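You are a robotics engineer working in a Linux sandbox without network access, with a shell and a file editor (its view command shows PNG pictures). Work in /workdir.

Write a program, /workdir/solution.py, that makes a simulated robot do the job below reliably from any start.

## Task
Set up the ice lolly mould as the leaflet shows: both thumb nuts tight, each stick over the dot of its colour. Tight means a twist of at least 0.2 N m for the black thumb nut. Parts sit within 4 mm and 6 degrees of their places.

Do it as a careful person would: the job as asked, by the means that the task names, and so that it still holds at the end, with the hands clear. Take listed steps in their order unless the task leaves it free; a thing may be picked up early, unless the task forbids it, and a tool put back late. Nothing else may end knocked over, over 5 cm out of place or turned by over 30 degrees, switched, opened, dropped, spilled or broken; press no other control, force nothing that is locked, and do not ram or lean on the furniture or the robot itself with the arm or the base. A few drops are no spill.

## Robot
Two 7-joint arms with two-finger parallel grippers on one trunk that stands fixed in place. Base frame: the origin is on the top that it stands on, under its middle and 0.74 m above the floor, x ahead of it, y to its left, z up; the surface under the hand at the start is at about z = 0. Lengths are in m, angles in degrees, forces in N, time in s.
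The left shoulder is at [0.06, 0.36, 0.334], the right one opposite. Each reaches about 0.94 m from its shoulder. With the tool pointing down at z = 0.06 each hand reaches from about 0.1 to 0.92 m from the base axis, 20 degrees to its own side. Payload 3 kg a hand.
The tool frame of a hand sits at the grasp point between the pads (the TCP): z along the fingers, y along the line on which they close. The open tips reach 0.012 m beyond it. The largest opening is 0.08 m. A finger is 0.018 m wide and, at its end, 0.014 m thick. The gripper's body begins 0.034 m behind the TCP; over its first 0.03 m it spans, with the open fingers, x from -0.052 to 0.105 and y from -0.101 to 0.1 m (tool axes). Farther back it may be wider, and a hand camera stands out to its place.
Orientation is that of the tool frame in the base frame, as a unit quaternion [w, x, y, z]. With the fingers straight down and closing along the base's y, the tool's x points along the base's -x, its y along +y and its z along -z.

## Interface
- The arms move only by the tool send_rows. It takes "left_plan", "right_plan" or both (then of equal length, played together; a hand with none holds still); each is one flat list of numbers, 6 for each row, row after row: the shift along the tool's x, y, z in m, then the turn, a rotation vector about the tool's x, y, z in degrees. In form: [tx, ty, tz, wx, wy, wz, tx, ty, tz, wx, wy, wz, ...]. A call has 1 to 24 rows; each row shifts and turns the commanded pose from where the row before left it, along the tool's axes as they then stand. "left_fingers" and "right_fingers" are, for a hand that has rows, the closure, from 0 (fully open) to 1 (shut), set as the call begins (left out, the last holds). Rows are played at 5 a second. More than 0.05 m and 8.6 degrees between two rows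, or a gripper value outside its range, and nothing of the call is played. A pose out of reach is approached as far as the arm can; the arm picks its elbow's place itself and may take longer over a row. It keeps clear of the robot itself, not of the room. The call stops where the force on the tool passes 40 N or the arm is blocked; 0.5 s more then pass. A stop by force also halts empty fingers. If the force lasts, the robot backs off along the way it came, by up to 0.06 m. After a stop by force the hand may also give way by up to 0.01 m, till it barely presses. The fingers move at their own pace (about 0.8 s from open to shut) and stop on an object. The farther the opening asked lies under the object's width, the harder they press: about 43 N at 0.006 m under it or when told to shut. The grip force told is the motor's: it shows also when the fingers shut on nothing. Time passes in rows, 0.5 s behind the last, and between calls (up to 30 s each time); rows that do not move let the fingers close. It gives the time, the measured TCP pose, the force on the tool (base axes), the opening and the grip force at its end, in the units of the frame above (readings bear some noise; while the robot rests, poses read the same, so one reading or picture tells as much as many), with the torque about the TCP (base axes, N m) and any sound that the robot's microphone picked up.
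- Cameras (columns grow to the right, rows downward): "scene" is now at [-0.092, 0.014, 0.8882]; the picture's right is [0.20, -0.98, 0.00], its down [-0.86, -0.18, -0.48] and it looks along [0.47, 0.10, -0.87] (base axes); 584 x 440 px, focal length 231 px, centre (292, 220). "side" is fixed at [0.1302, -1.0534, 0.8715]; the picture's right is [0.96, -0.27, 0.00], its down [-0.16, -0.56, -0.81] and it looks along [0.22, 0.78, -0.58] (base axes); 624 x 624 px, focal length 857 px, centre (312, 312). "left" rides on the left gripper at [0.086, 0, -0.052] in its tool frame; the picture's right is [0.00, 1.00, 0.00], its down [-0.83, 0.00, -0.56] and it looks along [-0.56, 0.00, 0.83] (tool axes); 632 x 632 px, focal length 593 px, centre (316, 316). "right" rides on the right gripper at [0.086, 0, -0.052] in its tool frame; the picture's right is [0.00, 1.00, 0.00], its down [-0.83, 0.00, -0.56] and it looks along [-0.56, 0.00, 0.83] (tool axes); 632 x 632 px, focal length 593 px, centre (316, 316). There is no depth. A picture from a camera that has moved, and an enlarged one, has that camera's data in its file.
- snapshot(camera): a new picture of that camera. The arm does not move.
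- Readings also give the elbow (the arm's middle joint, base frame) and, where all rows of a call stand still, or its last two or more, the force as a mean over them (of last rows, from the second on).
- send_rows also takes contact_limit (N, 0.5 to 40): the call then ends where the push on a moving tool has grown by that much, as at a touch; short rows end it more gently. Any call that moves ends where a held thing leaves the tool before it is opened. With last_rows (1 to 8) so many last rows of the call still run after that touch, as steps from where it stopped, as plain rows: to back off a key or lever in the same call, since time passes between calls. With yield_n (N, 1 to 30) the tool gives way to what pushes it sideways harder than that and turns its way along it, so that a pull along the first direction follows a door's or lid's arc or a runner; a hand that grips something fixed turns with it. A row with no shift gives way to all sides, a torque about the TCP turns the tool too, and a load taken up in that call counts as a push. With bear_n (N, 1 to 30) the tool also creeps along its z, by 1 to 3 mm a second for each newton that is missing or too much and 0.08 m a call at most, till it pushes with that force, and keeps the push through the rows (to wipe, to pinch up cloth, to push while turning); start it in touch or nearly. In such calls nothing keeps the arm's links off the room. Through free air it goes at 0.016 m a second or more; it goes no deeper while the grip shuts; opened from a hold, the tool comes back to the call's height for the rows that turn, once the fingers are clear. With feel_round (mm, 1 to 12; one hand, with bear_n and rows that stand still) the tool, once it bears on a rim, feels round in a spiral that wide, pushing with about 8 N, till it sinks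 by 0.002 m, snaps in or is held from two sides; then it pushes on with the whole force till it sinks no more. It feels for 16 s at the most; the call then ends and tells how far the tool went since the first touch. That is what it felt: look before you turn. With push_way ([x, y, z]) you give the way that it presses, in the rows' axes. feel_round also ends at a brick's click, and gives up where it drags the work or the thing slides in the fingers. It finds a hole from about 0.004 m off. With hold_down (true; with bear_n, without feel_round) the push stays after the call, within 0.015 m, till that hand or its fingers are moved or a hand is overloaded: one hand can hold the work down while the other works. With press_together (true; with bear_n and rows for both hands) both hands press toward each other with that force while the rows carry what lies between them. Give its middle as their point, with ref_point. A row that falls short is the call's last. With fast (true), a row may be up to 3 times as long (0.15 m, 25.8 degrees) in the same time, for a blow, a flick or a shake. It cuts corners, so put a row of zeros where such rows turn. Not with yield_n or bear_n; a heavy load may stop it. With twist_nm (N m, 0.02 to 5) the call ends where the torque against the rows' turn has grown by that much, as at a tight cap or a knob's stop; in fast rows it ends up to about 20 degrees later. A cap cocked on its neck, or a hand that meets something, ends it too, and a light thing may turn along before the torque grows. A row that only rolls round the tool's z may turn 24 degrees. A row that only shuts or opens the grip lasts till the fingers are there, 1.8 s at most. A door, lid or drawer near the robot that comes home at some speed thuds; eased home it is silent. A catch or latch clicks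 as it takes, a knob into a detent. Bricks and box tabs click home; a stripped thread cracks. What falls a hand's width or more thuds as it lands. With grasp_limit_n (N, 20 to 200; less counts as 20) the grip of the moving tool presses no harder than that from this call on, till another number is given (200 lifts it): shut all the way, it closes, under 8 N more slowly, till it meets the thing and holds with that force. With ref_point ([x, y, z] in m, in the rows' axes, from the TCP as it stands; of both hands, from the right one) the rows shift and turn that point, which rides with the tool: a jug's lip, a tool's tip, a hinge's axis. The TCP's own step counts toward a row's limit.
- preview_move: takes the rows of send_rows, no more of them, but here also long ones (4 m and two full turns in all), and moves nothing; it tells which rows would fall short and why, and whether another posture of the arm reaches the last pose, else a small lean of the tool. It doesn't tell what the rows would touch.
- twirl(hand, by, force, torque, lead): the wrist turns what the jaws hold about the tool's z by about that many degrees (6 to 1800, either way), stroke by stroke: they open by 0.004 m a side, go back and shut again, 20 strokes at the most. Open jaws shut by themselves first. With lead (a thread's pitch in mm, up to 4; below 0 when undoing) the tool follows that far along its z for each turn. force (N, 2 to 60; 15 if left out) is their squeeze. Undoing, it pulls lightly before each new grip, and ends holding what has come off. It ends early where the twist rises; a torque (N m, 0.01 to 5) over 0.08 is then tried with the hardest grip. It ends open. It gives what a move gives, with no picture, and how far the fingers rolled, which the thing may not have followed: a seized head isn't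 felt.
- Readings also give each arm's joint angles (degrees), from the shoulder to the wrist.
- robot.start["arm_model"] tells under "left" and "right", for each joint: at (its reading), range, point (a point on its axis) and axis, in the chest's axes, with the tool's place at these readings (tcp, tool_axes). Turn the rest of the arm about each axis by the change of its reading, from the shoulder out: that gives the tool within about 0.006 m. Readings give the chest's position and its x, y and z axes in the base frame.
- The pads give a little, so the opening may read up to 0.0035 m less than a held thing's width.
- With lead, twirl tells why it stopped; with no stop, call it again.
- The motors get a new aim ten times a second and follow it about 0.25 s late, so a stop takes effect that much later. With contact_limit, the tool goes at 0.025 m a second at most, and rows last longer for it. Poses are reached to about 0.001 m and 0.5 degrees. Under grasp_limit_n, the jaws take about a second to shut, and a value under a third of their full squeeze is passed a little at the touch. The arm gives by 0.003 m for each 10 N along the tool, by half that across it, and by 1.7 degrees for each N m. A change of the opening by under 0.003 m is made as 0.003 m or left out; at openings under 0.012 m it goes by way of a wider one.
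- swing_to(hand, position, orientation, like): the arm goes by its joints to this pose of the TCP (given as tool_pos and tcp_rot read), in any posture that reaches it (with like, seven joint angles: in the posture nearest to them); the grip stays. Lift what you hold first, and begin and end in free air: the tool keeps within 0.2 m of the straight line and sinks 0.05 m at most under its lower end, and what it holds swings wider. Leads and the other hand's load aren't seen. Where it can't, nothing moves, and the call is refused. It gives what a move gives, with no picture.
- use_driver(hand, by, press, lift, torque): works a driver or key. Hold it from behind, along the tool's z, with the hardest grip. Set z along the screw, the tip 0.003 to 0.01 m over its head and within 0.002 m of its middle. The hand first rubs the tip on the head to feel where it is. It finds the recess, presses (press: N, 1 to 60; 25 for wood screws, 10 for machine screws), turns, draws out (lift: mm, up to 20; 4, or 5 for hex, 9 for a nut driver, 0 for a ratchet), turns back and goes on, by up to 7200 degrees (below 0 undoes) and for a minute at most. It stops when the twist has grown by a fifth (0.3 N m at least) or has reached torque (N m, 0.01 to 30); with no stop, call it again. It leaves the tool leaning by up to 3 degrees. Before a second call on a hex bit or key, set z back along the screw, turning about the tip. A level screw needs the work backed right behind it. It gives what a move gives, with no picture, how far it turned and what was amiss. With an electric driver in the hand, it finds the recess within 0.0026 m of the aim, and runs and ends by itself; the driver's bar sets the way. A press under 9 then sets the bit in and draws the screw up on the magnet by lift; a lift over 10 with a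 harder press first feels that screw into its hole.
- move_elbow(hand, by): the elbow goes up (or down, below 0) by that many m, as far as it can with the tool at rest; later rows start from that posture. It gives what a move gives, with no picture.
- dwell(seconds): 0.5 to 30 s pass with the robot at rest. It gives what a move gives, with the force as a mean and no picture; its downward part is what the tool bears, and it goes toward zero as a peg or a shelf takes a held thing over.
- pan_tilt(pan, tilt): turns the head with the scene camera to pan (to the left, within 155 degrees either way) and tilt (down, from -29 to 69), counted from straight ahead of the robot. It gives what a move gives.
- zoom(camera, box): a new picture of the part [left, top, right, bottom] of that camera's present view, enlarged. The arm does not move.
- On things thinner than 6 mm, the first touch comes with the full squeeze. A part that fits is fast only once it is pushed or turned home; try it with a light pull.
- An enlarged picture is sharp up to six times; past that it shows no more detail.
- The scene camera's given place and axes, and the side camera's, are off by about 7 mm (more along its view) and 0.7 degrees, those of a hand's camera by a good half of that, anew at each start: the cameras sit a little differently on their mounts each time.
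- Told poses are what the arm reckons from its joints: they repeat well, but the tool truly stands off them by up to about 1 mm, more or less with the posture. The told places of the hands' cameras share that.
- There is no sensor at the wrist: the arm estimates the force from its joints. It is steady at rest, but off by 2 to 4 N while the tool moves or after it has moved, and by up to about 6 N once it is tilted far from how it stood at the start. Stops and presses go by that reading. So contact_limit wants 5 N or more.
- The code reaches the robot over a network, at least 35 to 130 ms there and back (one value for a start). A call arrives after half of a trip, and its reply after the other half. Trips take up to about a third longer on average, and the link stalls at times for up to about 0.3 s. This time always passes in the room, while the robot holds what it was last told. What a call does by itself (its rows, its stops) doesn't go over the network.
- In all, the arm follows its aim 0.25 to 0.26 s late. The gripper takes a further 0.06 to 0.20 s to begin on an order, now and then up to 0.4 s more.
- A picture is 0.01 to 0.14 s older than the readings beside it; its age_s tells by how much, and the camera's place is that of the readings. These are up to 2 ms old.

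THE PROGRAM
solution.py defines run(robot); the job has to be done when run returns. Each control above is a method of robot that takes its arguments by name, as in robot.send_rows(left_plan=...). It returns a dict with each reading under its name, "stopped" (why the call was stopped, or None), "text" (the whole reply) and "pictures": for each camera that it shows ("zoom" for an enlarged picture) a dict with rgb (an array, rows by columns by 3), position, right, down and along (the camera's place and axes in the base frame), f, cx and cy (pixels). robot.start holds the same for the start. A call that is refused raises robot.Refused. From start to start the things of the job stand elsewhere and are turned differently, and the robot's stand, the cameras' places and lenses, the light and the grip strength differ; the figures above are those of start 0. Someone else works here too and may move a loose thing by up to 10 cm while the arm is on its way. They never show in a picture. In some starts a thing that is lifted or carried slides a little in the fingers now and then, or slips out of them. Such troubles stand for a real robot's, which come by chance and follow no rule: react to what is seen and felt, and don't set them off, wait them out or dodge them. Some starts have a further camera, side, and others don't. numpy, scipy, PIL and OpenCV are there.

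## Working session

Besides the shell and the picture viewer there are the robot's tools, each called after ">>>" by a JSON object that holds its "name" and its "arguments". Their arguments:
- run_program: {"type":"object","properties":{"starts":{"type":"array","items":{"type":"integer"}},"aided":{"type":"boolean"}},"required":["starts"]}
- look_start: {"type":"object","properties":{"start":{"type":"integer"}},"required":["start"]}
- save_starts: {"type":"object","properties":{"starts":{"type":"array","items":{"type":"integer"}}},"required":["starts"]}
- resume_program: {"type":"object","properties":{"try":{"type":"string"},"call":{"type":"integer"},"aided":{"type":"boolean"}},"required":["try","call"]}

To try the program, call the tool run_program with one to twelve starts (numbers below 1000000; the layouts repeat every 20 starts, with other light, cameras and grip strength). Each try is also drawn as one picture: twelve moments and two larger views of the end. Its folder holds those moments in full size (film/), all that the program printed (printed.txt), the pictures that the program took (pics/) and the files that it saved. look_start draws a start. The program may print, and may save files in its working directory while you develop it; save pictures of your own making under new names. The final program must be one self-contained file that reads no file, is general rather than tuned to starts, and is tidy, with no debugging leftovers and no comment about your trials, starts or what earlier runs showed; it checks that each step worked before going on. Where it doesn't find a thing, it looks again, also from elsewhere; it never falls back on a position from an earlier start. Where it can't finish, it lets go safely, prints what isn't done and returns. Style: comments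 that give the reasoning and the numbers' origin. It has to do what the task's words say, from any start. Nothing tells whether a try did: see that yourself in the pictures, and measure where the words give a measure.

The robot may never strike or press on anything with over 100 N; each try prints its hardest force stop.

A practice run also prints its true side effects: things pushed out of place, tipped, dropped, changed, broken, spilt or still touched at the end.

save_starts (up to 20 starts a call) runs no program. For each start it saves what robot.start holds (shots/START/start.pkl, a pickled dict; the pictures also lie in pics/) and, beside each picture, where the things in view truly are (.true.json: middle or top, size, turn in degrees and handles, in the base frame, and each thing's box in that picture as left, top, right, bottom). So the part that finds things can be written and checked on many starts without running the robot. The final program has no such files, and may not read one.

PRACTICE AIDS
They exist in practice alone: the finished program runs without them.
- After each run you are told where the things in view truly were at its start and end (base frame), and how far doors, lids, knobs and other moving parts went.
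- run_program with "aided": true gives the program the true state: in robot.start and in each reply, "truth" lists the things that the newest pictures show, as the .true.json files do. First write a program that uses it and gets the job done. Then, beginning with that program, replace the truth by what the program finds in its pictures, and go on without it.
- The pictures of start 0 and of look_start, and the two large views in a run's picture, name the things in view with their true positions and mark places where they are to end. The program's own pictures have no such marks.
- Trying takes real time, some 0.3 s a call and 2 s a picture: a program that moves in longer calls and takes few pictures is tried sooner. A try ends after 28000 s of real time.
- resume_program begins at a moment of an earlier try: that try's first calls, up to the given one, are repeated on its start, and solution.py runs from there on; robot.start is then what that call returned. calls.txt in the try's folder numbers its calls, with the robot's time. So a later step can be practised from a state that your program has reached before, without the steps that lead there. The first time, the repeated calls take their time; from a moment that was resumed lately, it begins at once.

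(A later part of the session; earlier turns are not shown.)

```bash
cd /workdir; ls; cat build.sh; wc -l src/* final.py solution.py
```

```text
__pycache__
a.txt
b.txt
bg
build.sh
cal7_avg0.npy
cal7_cam0.npy
cal7_cam1.npy
cal7_mix0.npy
cal7_mix1.npy
cal7_tool0.npy
dev.py
devlib.py
e1.py
e2.py
ed.py
final.py
kin.py
lay.py
lg
ln
m2.py
main.py
meas.py
mont.py
off.py
offp.py
pics
pn
runs
shots
sim.py
sn
sol_dev.py
sol_drop.py
sol_mess.py
sol_nut.py
sol_res.py
sol_stat.py
solution.py
src
src_019
src_023
src_026
src_028
src_029
src_030
src_031
src_031a
start0
t1.py
t10.py
t11.py
t12.py
t13.py
t14.py
t2.py
t23.py
t24.py
t25.py
t26.py
t27.py
t28.py
t3.py
t4.py
t4k.py
t5.py
t6.py
t7.py
t8.py
t9.py
tr
tri.py
v
#!/bin/bash
# main.py keeps the #DEV lines; final.py has none
cd /workdir; cat src/p*.py > main.py; python3 -m py_compile main.py; grep -v '#DEV' main.py > final.py; python3 -m py_compile final.py
   260 src/p1_parts.py
   362 src/p2_vision.py
   253 src/p3_arm.py
   238 src/p4_plan.py
   542 src/p5_find.py
   448 src/p6_handle.py
   471 src/p7_job.py
  2540 final.py
  2523 solution.py
  7637 total
```

```bash
cd /workdir; cp -r src src_032; ./build.sh; cp final.py solution.py; cat src/p1_parts.py src/p2_vision.py
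```

```text
"""Set up the ice lolly mould: cups, guide bar, thumb nuts, then the sticks.

There is no depth picture, so every thing is located by fitting the edges of its
known shape to the pictures.  The fits are under a millimetre wide, less than the
error of the arm and of the cameras' mounts; a part is therefore measured in the
hand, in the same picture as the place where it goes, before it is lowered.
Lengths are in m, angles in degrees, poses are 4 x 4 matrices in the base frame.
"""
import contextlib
import copy
import functools
import itertools
import operator

import cv2
import numpy as np
from numpy.linalg import inv, norm
from scipy.optimize import linear_sum_assignment
from scipy.spatial.distance import cdist
from scipy.spatial.transform import Rotation
from dev import log, fmt, save  #DEV

FIRST = operator.itemgetter(0)      # options are tuples that begin with their score or cost


# ---------------------------------------------------------------- geometry

def turn(axis, degrees):
    """Rotation matrices about axis 0, 1 or 2, one for each angle given."""
    a = np.radians(np.asarray(degrees, float))
    i, j = (axis + 1) % 3, (axis + 2) % 3
    R = np.zeros(a.shape + (3, 3))
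    R[..., axis, axis] = 1
    R[..., i, i] = R[..., j, j] = np.cos(a)
    R[..., j, i], R[..., i, j] = np.sin(a), -np.sin(a)
    return R


def rigid(R, p):
    T = np.eye(4)
    T[:3, :3], T[:3, 3] = R, p
    return T


def pose(x=0.0, y=0.0, z=0.0, yaw=0.0, pitch=0.0, roll=0.0):
    return rigid(turn(2, yaw) @ turn(1, pitch) @ turn(0, roll), (x, y, z))


def nudge(six):
    """The pose for a shift and a rotation vector."""
    return rigid(Rotation.from_rotvec(six[3:], degrees=True).as_matrix(), six[:3])


def rotvec(T):
    return Rotation.from_matrix(T[:3, :3]).as_rotvec(degrees=True)


def raised(T, dz):
    return pose(z=dz) @ T


def above(tool, height):
    """The tool raised in the plane of its pads, so that what lies between them stays so."""
    return pose(*height * unit((0, 0, 1) - tool[2, 1] * tool[:3, 1])) @ tool


def blend(A, B, t):
    """The pose at a share t of the straight way between two poses."""
    return pose(*t * (B - A)[:3, 3]) @ A @ nudge(np.r_[0, 0, 0, t * rotvec(inv(A) @ B)])


def apply(T, points):
    return np.asarray(points) @ T[:3, :3].T + T[:3, 3]


def apart(A, B):
    """Distance and angle between two poses."""
    return norm(A[:3, 3] - B[:3, 3]), norm(rotvec(inv(A) @ B))


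def near(A, B, distance, angle):
    d, a = apart(A, B)
    return d <= distance and a <= angle


def tilt(T):
    return np.degrees(np.arccos(np.clip(T[2, 2], -1, 1)))


def heading(T):
    return np.degrees(np.arctan2(T[1, 0], T[0, 0]))


def level(T, z):
    """The same pose set upright at a height."""
    return pose(T[0, 3], T[1, 3], z, heading(T))


def grid(*axes):
    return np.stack(np.meshgrid(*axes, indexing="ij"), -1).reshape(-1, len(axes))


def unit(v):
    return v / (norm(v, axis=-1, keepdims=True) + 1e-12)


def ring(hx, hy, corner, z, x=0.0, y=0.0):
    """A level rectangle with round corners, anticlockwise; hx and hy are half sizes."""
    points = []
    for quarter, (sx, sy) in enumerate([(1, 1), (-1, 1), (-1, -1), (1, -1)]):
        for a in np.radians(90 * quarter + np.linspace(0, 90, 6)):
            points.append((x + sx * (hx - corner) + corner * np.cos(a),
                           y + sy * (hy - corner) + corner * np.sin(a), z))
    return np.array(points)


def prism(hx, hy, corner, bottom, top, x=0.0, y=0.0, rounded=False):
    """The corners of an upright convex solid; if rounded, its level edges are round too."""
    levels = corner * np.array([(0, 1), (0.3, 0.3), (1, 0)] if rounded else [(0, 0)])
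    return np.vstack([ring(hx - less, hy - less, corner - less, z, x, y)
                      for less, inset in levels for z in (bottom + inset, top - inset)])


def along(loop, spacing):
    """Evenly spaced points on a closed polygon, and its direction at each."""
    steps = np.roll(loop, -1, 0) - loop
    ends = np.cumsum(norm(steps, axis=1))
    count = max(12, int(ends[-1] / spacing))
    at = (np.arange(count) + 0.5) / count * ends[-1]
    side = np.searchsorted(ends, at)
    way = unit(steps[side])
    return loop[side] + steps[side] - way * (ends[side] - at)[:, None], way


def skin(solid, spacing):
    """Points all over the box around a solid, for the checks of clearance."""
    low, high = solid.min(0), solid.max(0)
    p = grid(*(np.linspace(a, b, int(np.ceil((b - a) / spacing)) + 1) for a, b in zip(low, high)))
    return p[(np.isclose(p, low) | np.isclose(p, high)).any(1)]


# ---------------------------------------------------------------- the things
# All sizes are those of the product, measured in calibrated close pictures.

class Shape:
    """A kind of thing.

    key: the picture channel (see View.key) in which it stands out.
    solids: convex pieces; with outlined, their silhouette counts as an edge.
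    rims: further edges, on faces that look up.  Seen from above, a rim has the
    high side of the key on its left, so holes run clockwise.
    belts: anticlockwise edges round the outside, of which the near half shows.
    """

    def __init__(self, name, key, solids, rims=(), belts=(), outlined=True, spacing=0.008):
        self.name, self.key, self.solids = name, key, solids
        self.rims, self.belts, self.outlined = rims, belts, outlined
        self.corners = np.vstack(solids)
        self.box = np.array([self.corners.min(0), self.corners.max(0)])
        self.middle = self.box.mean(0)
        self.skin = np.vstack([skin(solid, spacing) for solid in solids])
        self.depth = -self.box[0, 2]        # from the origin down to its foot


class Thing:
    def __init__(self, shape, where):
        self.shape, self.pose = shape, where
        self.seat = None        # index of its pocket, stud or slot, once it is there

    @property
    def centre(self):
        return apply(self.pose, self.shape.middle)

    def solids(self):
        return [apply(self.pose, solid) for solid in self.shape.solids]


PLACES = 0.036 * (np.arange(6) - 2.5)       # pockets, slots and dots along the frame
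STUDS = (-0.126, 0.126)
DECK_Z, RIM_Z, BAR_Z, STUD_Z = 0.075, 0.091, 0.099, 0.111      # tops, over the table
LEAD_IN = 0.004                             # how far a nut drops over a stud before its thread bites
DOT_Y, DOT_Z = 0.040, 0.060
BOARD_Z = 0.020                             # thickness of the tray and the cup holder
COLOURS = ("pink", "yellow", "green")       # in the leaflet's order, steps 5 to 7

# Origin on the table under its middle, x along its length.
FRAME = Shape(
    "frame", "any",
    [prism(0.14, 0.04, 0, 0, DECK_Z)]
    + [prism(0.009, 0.009, 0.009, DECK_Z, RIM_Z, x) for x in STUDS]
    + [prism(0.004, 0.004, 0.004, RIM_Z, STUD_Z, x) for x in STUDS]
    + [prism(0.016, 0.06, 0, 0, 0.005, x) for x in (-0.124, 0.124)],
    [ring(0.1399, 0.0399, 0, DECK_Z)]
    + [ring(0.0124, 0.0233, 0.004, DECK_Z, x)[::-1] for x in PLACES],
    outlined=False, spacing=0.01)

# The parts have their origin in the middle of their top.
CUP_SOLIDS = [prism(0.0115, 0.0225, 0.008, -0.013, 0),
              prism(0.0145, 0.0255, 0.009, -0.016, -0.013),
              np.vstack([ring(0.0115, 0.0225, 0.008, -0.016), ring(0.008, 0.018, 0.006, -0.082)])]
CUP_MOUTH = ring(0.0106, 0.0219, 0.007, 0)
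CUP = Shape("cup", "dark", CUP_SOLIDS, [CUP_MOUTH], outlined=False)
CUP_SIDE = Shape("cup", "any", CUP_SOLIDS)      # as it looks where its mouth doesn't show
CUP_CLOSE = Shape("cup", "any", CUP_SOLIDS, [CUP_MOUTH],        # and in the hand, with the flange's edges
                  [ring(0.0115, 0.0225, 0.008, -0.013)] + [ring(0.0145, 0.0255, 0.009, z) for z in (-0.013, -0.016)])
FILLED = Shape("frame", "any", FRAME.solids,    # with its cups, which cover the pockets
               FRAME.rims[:1] + [CUP_MOUTH + (x, 0, RIM_Z) for x in PLACES], outlined=False)
BAR = Shape(
    "guide bar", "blue", [prism(0.14, 0.015, 0.004, -0.008, 0)],
    [ring(0.002, 0.0056, 0, 0, x)[::-1] for x in PLACES]
    + [ring(0.0045, 0.0045, 0.0045, 0, x)[::-1] for x in STUDS])
NUT = Shape("thumb nut", "dark", [prism(0.0134, 0.0134, 0.0134, -0.0104, 0),
                                  prism(0.007, 0.007, 0.007, -0.015, -0.0104)])
HANDLE = 0.042              # from a stick's top to the underside of its collar
BLADE = np.vstack([ring(0.00125, half, 0.0002, z) for half, z in     # its end is rounded
                   ((0.0049, -0.040), (0.0049, -0.096), (0.0041, -0.0995), (0.0016, -0.102))])
STICKS = {colour: Shape(colour + " stick", colour,
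                        [prism(0.0029, 0.0064, 0.0019, -0.040, 0, rounded=True),
                         prism(0.0055, 0.012, 0.0015, -HANDLE, -0.038, rounded=True), BLADE])
          for colour in COLOURS}

COUNTS = {CUP: 6, BAR: 1, NUT: 2, **{stick: 2 for stick in STICKS.values()}}


def resting(shape, **turns):
    """The pose of a part that is turned like this and set on the table, over the origin."""
    T = pose(**turns) @ pose(*-shape.middle)
    return raised(T, -apply(T, shape.corners)[:, 2].min())


# How each part can come to rest, the handiest way first.  Flange and collar prop
# a lying cup and stick up by a few degrees.
RESTS = {CUP: [resting(CUP), resting(CUP, pitch=84.4), resting(CUP, roll=83.5), resting(CUP, pitch=180)],
         BAR: [resting(BAR), resting(BAR, roll=90)],
         NUT: [resting(NUT), resting(NUT, pitch=90), resting(NUT, pitch=180)],
         **{stick: [resting(stick, pitch=94), resting(stick, roll=98.5)] for stick in STICKS.values()}}

# All the ways in which a fallen part may be turned, about 0.012 m apart at its ends.
ATTITUDES = {shape: Rotation.from_euler(axes, grid(*angles), degrees=True).as_matrix()
             for shape, axes, *angles in [
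                 (CUP, "ZYZ", range(0, 360, 15), range(0, 181, 15), range(0, 180, 45)),
                 (BAR, "ZYX", range(0, 180, 4), range(-24, 25, 6), (0, 90)),
                 (NUT, "ZYZ", range(0, 360, 30), range(0, 181, 30), [0]),
                 *[(stick, "ZYZ", range(0, 360, 12), range(0, 181, 15), (0, 90)) for stick in STICKS.values()]]}

TRAY = Shape("tray", "any", [prism(0.135, 0.15, 0.012, -BOARD_Z, 0)],
             [ring(0.135, 0.15, 0.012, 0)], outlined=False, spacing=0.012)
TRAY_SLOTS = [pose(x, y, 0.086) for x in (-0.095, -0.035, 0.025) for y in (0.02, 0.10)]   # its sticks' poses
SLOTTED = Shape("tray", "dark", TRAY.solids,
                [ring(0.002, 0.0056, 0, 0, *slot[:2, 3]) for slot in TRAY_SLOTS], outlined=False)
HOLDER = Shape("cup holder", "blue", [prism(0.135, 0.15, 0.012, -BOARD_Z, 0)], spacing=0.012)

# A board that leans back, as a stair of thin slabs; origin under its front edge.
LEAFLET = Shape(
    "leaflet", "any",
    [np.array([(x, y, z) for y in (-0.21, 0.21) for z in (0.265 * t, 0.265 * (t + 0.1))
               for x in (z * 0.193 / 0.265, 0.2)]) for t in np.arange(10) / 10],
    outlined=False, spacing=0.03)


# ---------------------------------------------------------------- seeing

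# Each key is high on its own colour and about zero or less on grey and on the others.
KEYS = {"dark": lambda r, g, b: -(r + g + b) / 3,
        "pink": lambda r, g, b: r - g,
        "yellow": lambda r, g, b: np.minimum(r, g) - b,
        "green": lambda r, g, b: g - np.maximum(r, b),
        "blue": lambda r, g, b: b - r}
# The share of a pixel's brightness that the key reaches on that colour, taken half
# way between the part itself and the beige table under a colour cast.
PURITY = {"pink": 0.38, "yellow": 0.33, "green": 0.2, "blue": 0.25}
# A step of the key (of 255) that is surely an edge and not grain.  Bare steel on
# the table ("any": all three colours, either way round) is the faintest.
STEP = {"any": 8, "dark": 20, "pink": 15, "yellow": 15, "green": 10, "blue": 10}


def pick(image, uv):
    """Bilinear samples of an image at a 2-d array of pixel positions."""
    uv = uv.astype(np.float32)
    values = cv2.remap(image, uv[..., 0], uv[..., 1], cv2.INTER_LINEAR,
                       borderMode=cv2.BORDER_REPLICATE)
    return values.reshape(uv.shape[:2] + (-1,))


def within(uv, polygon, margin=0.0):
    """Which pixels lie in an anticlockwise convex polygon grown by the margin."""
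    way = unit(np.roll(polygon, -1, 0) - polygon)
    inward = way[:, ::-1] * (1, -1)
    return (uv @ inward.T - (polygon * inward).sum(1) >= -margin).all(-1)


class View:
    """A picture, with the camera's pose; for a hand camera also the hand's state."""

    def __init__(self, picture, arm=None):
        self.rgb = cv2.GaussianBlur(np.asarray(picture["rgb"], np.float32), (0, 0), 0.7)
        self.f = picture["f"]
        self.centre = np.array([picture["cx"], picture["cy"]]) - 0.5     # to array indices
        self.size = np.array(self.rgb.shape[1::-1])
        axes = np.stack([picture["right"], picture["down"], picture["along"]], 1)
        self.told = rigid(Rotation.from_matrix(axes).as_matrix(), picture["position"])
        self.arm, self.keys, self.fingers = arm, {"any": self.rgb}, []
        self.held, self.load, self.screens = None, [], []
        if arm:
            # The picture's axes have a digit more than the tool's quaternion.
            self.tool = rigid((self.told @ inv(MOUNT))[:3, :3], arm.tool[:3, 3])
            self.fingers = [apply(self.tool, solid) for solid in finger_solids(arm.gap)]
            if arm.held:
                arm.held.pose = self.tool @ inv(arm.grasp)
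                self.held, self.load = arm.held.shape, arm.held.solids()

    @property
    def camera(self):
        return self.tool @ self.arm.mount if self.arm else self.told

    def key(self, name):
        if name not in self.keys:
            key = KEYS[name](*cv2.split(self.rgb))
            # Against a stick, the differences among all other things must count for nothing.
            self.keys[name] = (key - PURITY[name] / 2 * self.rgb.max(2)).clip(0) if name in COLOURS else key
        return self.keys[name]

    def project(self, points):
        c = apply(inv(self.camera), points)
        return self.centre + self.f * c[..., :2] / np.maximum(c[..., 2:], 0.005)

    def ground(self, uv, z):
        """Where the rays through pixels come down to a height; NaN if they don't."""
        eye, flat = self.camera[:3, 3], (uv - self.centre) / self.f
        rays = flat @ self.camera[:3, :2].T + self.camera[:3, 2]
        return eye + rays * (z - eye[2]) / np.where(rays[..., 2:] < 0, rays[..., 2:], np.nan)

    def shows(self, uv):
        return ((uv > 3) & (uv < self.size - 4)).all(-1)

    def hull(self, points):
        """Indices of the points on the silhouette, anticlockwise as seen."""
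        rays = apply(inv(self.camera), points)
        ahead = unit(unit(rays).mean(0))       # a plane that has them all in front
        right = unit(np.cross((0, 1, 0), ahead))
        flat = rays @ np.stack([right, np.cross(ahead, right)], 1) / (rays @ ahead)[:, None]
        return cv2.convexHull(flat.astype(np.float32), clockwise=True, returnPoints=False)[:, 0]
< truncated lines 343-352 >
... / self.f).all(-1)
        return hit

    def behind(self, things):
        """The same picture, for a look at what these things may stand in front of."""
        view = copy.copy(self)
        view.screens = things
        return view

    def hidden(self, points):
        """Which points lie in or behind those things, taken as boxes less 0.002 m all round."""
        hit, eye = np.zeros(len(points), bool), self.camera[:3, 3]
        for thing in self.screens:
            start, ends = apply(inv(thing.pose), eye), apply(inv(thing.pose), points)
            for solid in thing.shape.solids:
                half = (np.ptp(solid, axis=0) / 2 - 0.002).clip(0)
                walls = (solid.min(0) + solid.max(0)) / 2 + np.array([[-half], [half]])
                crossings = (walls - start) / (ends - start + 1e-12)
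                hit |= crossings.min(0).max(1).clip(0) < crossings.max(0).min(1).clip(max=1)
        return hit

    def silhouette(self, solids):
        """A picture that is 1 on the solids, and else 0."""
        filled = np.zeros(self.size[::-1], np.float32)
        for solid in solids:
            if apply(inv(self.camera), solid)[:, 2].min() > 0.01:
                cv2.fillConvexPoly(filled, self.project(solid[self.hull(solid)]).astype(np.int32), 1)
        return filled

    def mask(self, blockers):
        """A picture that is 0 on its border, the fingers, their load and these solids, and else 1."""
        return np.pad(1 - self.silhouette([*self.fingers, *self.load, *blockers])[3:-3, 3:-3], 3)

    def colours(self, points):
        """The colours at those of the points that the picture shows."""
        uv = self.project(points)
        seen = self.shows(uv) & ~self.covered(points, self.fingers, 3) & ~self.hidden(points)
        return pick(self.rgb, uv[None])[0][seen]

    def share(self, points, colour):
        """The share of all the points that are seen to have this colour."""
        rgb = self.colours(points)
        return np.sum(KEYS[colour](*rgb.T) > PURITY[colour] * (rgb.max(1) + 10)) / len(points)

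    def aspect(self, shape, where):
        """The shape as this camera has it: from under 20 degrees a cup's mouth is a sliver."""
        eye = unit(apply(inv(where), self.camera[:3, 3]))
        return CUP_SIDE if shape is CUP and (eye[2] < 0.34 or tilt(where) > 25) else shape

    def edges(self, shape, where, blockers=(), floor=-1):
        """Points (in the thing's own frame) and directions of the edges on show."""
        eye = apply(inv(where), self.camera[:3, 3])
        spacing = 5 * norm(eye) / self.f        # about five pixels
        found = [along(rim, spacing) for rim in shape.rims if eye[2] > rim[0, 2]]
        for points, ways in (along(belt, spacing) for belt in shape.belts):
            facing = np.cross(ways, eye - points)[:, 2] < 0
            found.append((points[facing], ways[facing]))
        solids = [apply(where, solid) for solid in shape.solids] if shape.outlined else []
        for i, solid in enumerate(solids):
            points, ways = along(shape.solids[i][self.hull(solid)], spacing)
            free = ~self.covered(apply(where, points), solids[:i] + solids[i + 1:], 2)
            found.append((points[free], ways[free]))
        if not found:
            return np.zeros((2, 0, 3))
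        points, ways = map(np.vstack, zip(*found))
        world = apply(where, points)
        blockers = [*self.fingers, *blockers, *(self.load if self.held and shape.name != self.held.name else [])]
        seen = self.shows(self.project(world)) & ~self.covered(world, blockers, 4)
        seen &= (world[:, 2] > floor) & ~self.hidden(world)
        return points[seen], ways[seen]

    def normals(self, where, points, ways):
        """Pixel positions of edge points, and the directions to their high side."""
        uv = self.project(apply(where, points))
        way = unit(self.project(apply(where, points + 1e-4 * ways)) - uv)
        return uv, way[:, ::-1] * (1, -1)

    def steps(self, key, uv, normals, reach):
        """The key's step over two pixels, at each half pixel across each edge."""
        at = np.arange(-reach - 1.5, reach + 1.6, 0.5)
        profile = pick(self.key(key), uv[:, None] + normals[:, None] * at[:, None])
        step = profile[:, 4:] - profile[:, :-4]
        return at[2:-2], norm(step, axis=2) if key == "any" else step[..., 0]

    def snap(self, key, uv, normals, reach):
        """How far across each edge the picture has it, and whether it has one."""
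        at, step = self.steps(key, uv, normals, reach)
        before, here, after = step[:, :-2], step[:, 1:-1], step[:, 2:]
        peaks = (here >= before) & (here > after) & (here > STEP[key])
        # Nearness counts for more than strength: highlights run beside many edges.
        merit = peaks * np.sqrt(np.abs(here)) * np.exp(-(at[1:-1] / reach) ** 2)
        best = np.arange(len(uv)), merit.argmax(1)
        a, b, c = before[best], here[best], after[best]
        return at[1:-1][best[1]] + 0.25 * (a - c) / np.minimum(a - 2 * b + c, -1e-3), peaks[best]

    def slide(self, key, uv, normals, reach):
        """The shift of all the edges together that lays most of them on edges."""
        at, step = self.steps(key, uv, normals, 1.5 * reach)
        strength = np.tanh(step / (2 * STEP[key])).clip(0).astype(np.float32)
        strength = cv2.blur(cv2.dilate(strength, np.ones((1, 5))), (5, 1))
        span = np.linspace(-reach, reach, 2 * int(min(reach, 20)) + 1)
        shifts = grid(span, span)
        index = np.rint((shifts @ normals.T - at[0]) * 2).astype(int)
        merit = strength[np.arange(len(uv)), index].mean(1)
        return shifts[np.argmax(merit - 0.05 * norm(shifts, axis=1) / reach)]


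def settle(shape, views, place, slack, reach, blockers=(), floor=-1, key=None):
    """Find the numbers for which place(numbers) lays the shape's edges on the pictures'.

    slack is how far each number may be expected to stray from zero, reach how many
    pixels the edges may be off.  Also returns the share of the edges that were found.
    """
    slack = np.asarray(slack, float)
    x = np.zeros(len(slack))
    aspects = [view.aspect(shape, place(x)) for view in views]
    for stage, span in enumerate(np.minimum((8, 6, 4, 3, 2, 2), reach)):
        where, marks, wanted = place(x * slack), [], 0
        if stage in (0, 2):
            edges = [view.edges(shape, where, blockers, floor) for view, shape in zip(views, aspects)]
        for view, shape, (points, ways) in zip(views, aspects, edges):
            if len(points) < 8:
                continue
            uv, normals = view.normals(where, points, ways)
            # Its colour finds a part, but fades in the hand's shadow, and makes a stick a pixel too
            # thin or thick, which is 2 mm along the view.  So its plain edges have the last word.
            channel = key or ("any" if (shape is BAR or shape.key in COLOURS) and stage > 2 else shape.key)
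            if stage == 0:
                uv = uv + view.slide(channel, uv, normals, reach)
            across, seen = view.snap(channel, uv, normals, span)
            marks.append((view, points[seen], normals[seen], ((uv * normals).sum(1) + across)[seen]))
            wanted += len(points)
        if sum(len(mark[1]) for mark in marks) < 8:
            return place(0 * slack), 0.0

        def misses(x):
            where = place(x * slack)
            return np.concatenate([(view.project(apply(where, points)) * normals).sum(1) - aim
                                   for view, points, normals, aim in marks])

        for _ in range(3):
            miss = misses(x)
            J = np.stack([(misses(x + 1e-3 * e) - miss) / 1e-3 for e in np.eye(len(x))], 1)
            # Stray edges are weighted down.  Neighbouring points err alike, so a
            # picture counts as 100 readings at the most, each good to half the span.
            weight = min(1, 100 * len(marks) / len(miss)) * 4 / (span ** 2 + (3 * miss) ** 2)
            x -= np.linalg.solve(J.T * weight @ J + np.eye(len(x)), J.T * weight @ miss + x)
    return place(x * slack), np.sum(np.abs(misses(x)) < 1.5) / wanted


def fit(shape, guess, views, slack, reach=15, blockers=(), floor=-1, key=None):
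    """The pose near the guess that fits the views.  slack: x, y, z and the turns about
    them, in level axes that are headed like the thing."""
    axes = level(guess, guess[2, 3])
    rest = inv(axes) @ guess
    return settle(shape, views, lambda six: axes @ nudge(six) @ rest, slack, reach, blockers, floor, key)


def drift(before, after):
    """By how many pixels a held part has slid from one picture to another.  Between the
    pads it can only move up or down in the picture, so only its level edges are compared."""
    first, second = (np.tanh(10 * np.abs(np.gradient(np.log(10 - view.key("dark")), axis=0)))
                     for view in (before, after))
    on_part = cv2.dilate(before.silhouette(before.load) * (1 - before.silhouette(before.fingers)), np.ones((9, 1)))
    pattern = (first - np.average(first, weights=on_part + 1e-9)) * on_part
    after.match = [round(float((np.roll(second, -k, 0) * pattern).sum() / ((pattern ** 2).sum() + 1e-9)), 2) for k in (-2, 0, 2)]  #DEV
    return max(sorted(range(-60, 61), key=abs), key=lambda shift: (np.roll(second, -shift, 0) * pattern).sum())


def direction_maps(image, key, spread, valid=1):
    """One map of edge strength for each of 16 directions, spread over some cells.
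    An edge that runs the wrong way counts against a match, so that clutter scores nothing."""
    slopes = np.stack(np.gradient(image, axis=(0, 1)), -1)
    steepest = norm(slopes, axis=-1).argmax(-1)[..., None, None]
    slope = np.take_along_axis(slopes, steepest, 2)[:, :, 0]
    strength, facing = np.tanh(1.5 * norm(slope, axis=-1) / STEP[key]) * valid, unit(slope)
    maps = []
    for a in np.arange(16) * np.pi / 8:
        c = facing @ np.float32([np.cos(a), np.sin(a)])
        c = np.abs(c) if key == "any" else c.clip(0)
        widened = cv2.dilate(strength * (1.3 * c ** 4 - 0.3), np.ones((spread, spread)))
        maps.append(cv2.blur(widened, (spread, spread), anchor=((spread - 1) // 2,) * 2))
    return np.array(maps)


def votes(maps, cells, normals, size):
    """How well edges at these cells match the maps, for each shift up to size."""
    total = np.zeros(size, np.float32)
    for (i, j), k in zip(cells, np.rint(np.arctan2(normals[:, 1], normals[:, 0]) * 8 / np.pi).astype(int)):
        total += maps[k, i:i + size[0], j:j + size[1]]
    return total


def scan(view, shape, rest, yaws, count, blockers=(), around=None):
    """Search a picture for a thing that rests in the pose rest, shifted and turned.

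    The picture is redrawn as a map at the thing's height, where its edges keep
    their size.  around: (x, y, half width) of the part to search, else the bench.
    Returns up to count poses, the likeliest first.
    """
    loops = [apply(rest, rim) for rim in shape.rims if rest[2, 2] > 0.5]
    hulls = [apply(rest, solid) for solid in shape.solids if shape.outlined]
    hulls = [h[cv2.convexHull(h[:, :2].astype(np.float32), returnPoints=False)[:, 0]] for h in hulls]
    extent = norm(np.vstack(loops + hulls)[:, :2], axis=1).max()
    cell = 0.001 if extent < 0.12 else 0.002
    marks = [along(loop, 3 * cell) for loop in loops]
    for i, hull in enumerate(hulls):
        points, ways = along(hull, 4 * cell)
        free = np.ones(len(points), bool)
        for other in hulls[:i] + hulls[i + 1:]:
            free &= ~within(points[:, :2], other[::-1, :2])
        marks.append((points[free], ways[free]))
    points, ways = map(np.vstack, zip(*marks))
    height = points[:, 2].mean()

    low, high = np.array(BENCH)
    foot = view.ground(grid((0, 1), (0, 1)) * view.size, height)[:, :2]
    if np.isfinite(foot).all():
        low, high = np.maximum(low, foot.min(0)), np.minimum(high, foot.max(0))
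    if around is not None:
        low = np.maximum(low, np.array(around[:2]) - around[2])
        high = np.minimum(high, np.array(around[:2]) + around[2])
    nx, ny = ((high - low) / cell).astype(int)
    if min(nx, ny) < 1:
        return []
    pad = int(extent / cell) + 2
    gx, gy = np.meshgrid(np.arange(-pad, nx + pad), np.arange(-pad, ny + pad), indexing="ij")
    uv = view.project(np.stack([low[0] + cell * gx, low[1] + cell * gy, height + 0 * gx], -1))
    maps = direction_maps(pick(view.key(shape.key), uv), shape.key, 2, pick(view.mask(blockers), uv)[..., 0] > 0.99)
    best, best_yaw = np.zeros((2, nx, ny), np.float32)
    for yaw in yaws:
        total = votes(maps, np.rint(points @ turn(2, yaw)[:2].T / cell).astype(int) + pad,
                      ways @ turn(2, yaw + 90).T, (nx, ny))
        best_yaw[total > best] = yaw
        best = np.maximum(best, total)
    found = []
    while len(found) < count and best.max() > 0.25 * len(points):
        i, j = np.unravel_index(best.argmax(), best.shape)
        found.append(pose(low[0] + cell * i, low[1] + cell * j, 0, best_yaw[i, j]) @ rest)
        cv2.circle(best, (int(j), int(i)), int(0.018 / cell), 0, -1)
    return found


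def hunt(shape, views, middle, taken):
    """The likeliest poses of a part in any attitude, up to 0.06 m aside of a point and
    0.02 m off its height, but not at the points taken.  Several views give the depth."""
    steps = np.arange(-20, 21) * 0.003
    places = middle + grid(steps, steps, steps[13:-13])
    places = places[cdist(places, np.reshape(taken, (-1, 3))).min(1, initial=1) > 0.018]
    outline = CUP_SIDE if shape is CUP else shape
    pad = int(norm(np.diff(shape.box, axis=0)) / 0.002)
    sheets = []
    for view in views:      # shrunk to cells of 0.002 m
        count = int(view.size[0] * apply(inv(view.camera), middle)[2] / view.f / 0.002)
        small = cv2.resize(view.key(outline.key), (count, count), interpolation=cv2.INTER_AREA)
        maps = direction_maps(np.atleast_3d(small).swapaxes(0, 1), outline.key, 3)
        scale = count / view.size[0]
        at = ((view.project(places) + 0.5) * scale).astype(int).clip(0, count - 1) @ (count, 1)
        sheets.append((view, np.pad(maps, ((0, 0), (pad, pad), (pad, pad))), count, scale, at))
    found = []
    for R in ATTITUDES[shape]:
        where = rigid(R, middle - R @ shape.middle)
        total = np.where(places[:, 2] - middle[2] + apply(where, shape.corners)[:, 2].min() > -0.008, 0, -np.inf)
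        for view, maps, count, scale, at in sheets if total.max() == 0 else ():
            uv, normals = view.normals(where, *(part[::2] for part in view.edges(outline, where)))
            cells = np.rint((uv - view.project(middle)) * scale).astype(int) + pad
            total += votes(maps, cells, normals, (count, count)).flat[at] - 0.3 * len(cells)
        found.append((total.max(), pose(*places[total.argmax()] - middle) @ where))
    return [where for _, where in sorted(found, key=FIRST, reverse=True)[:25]]
```

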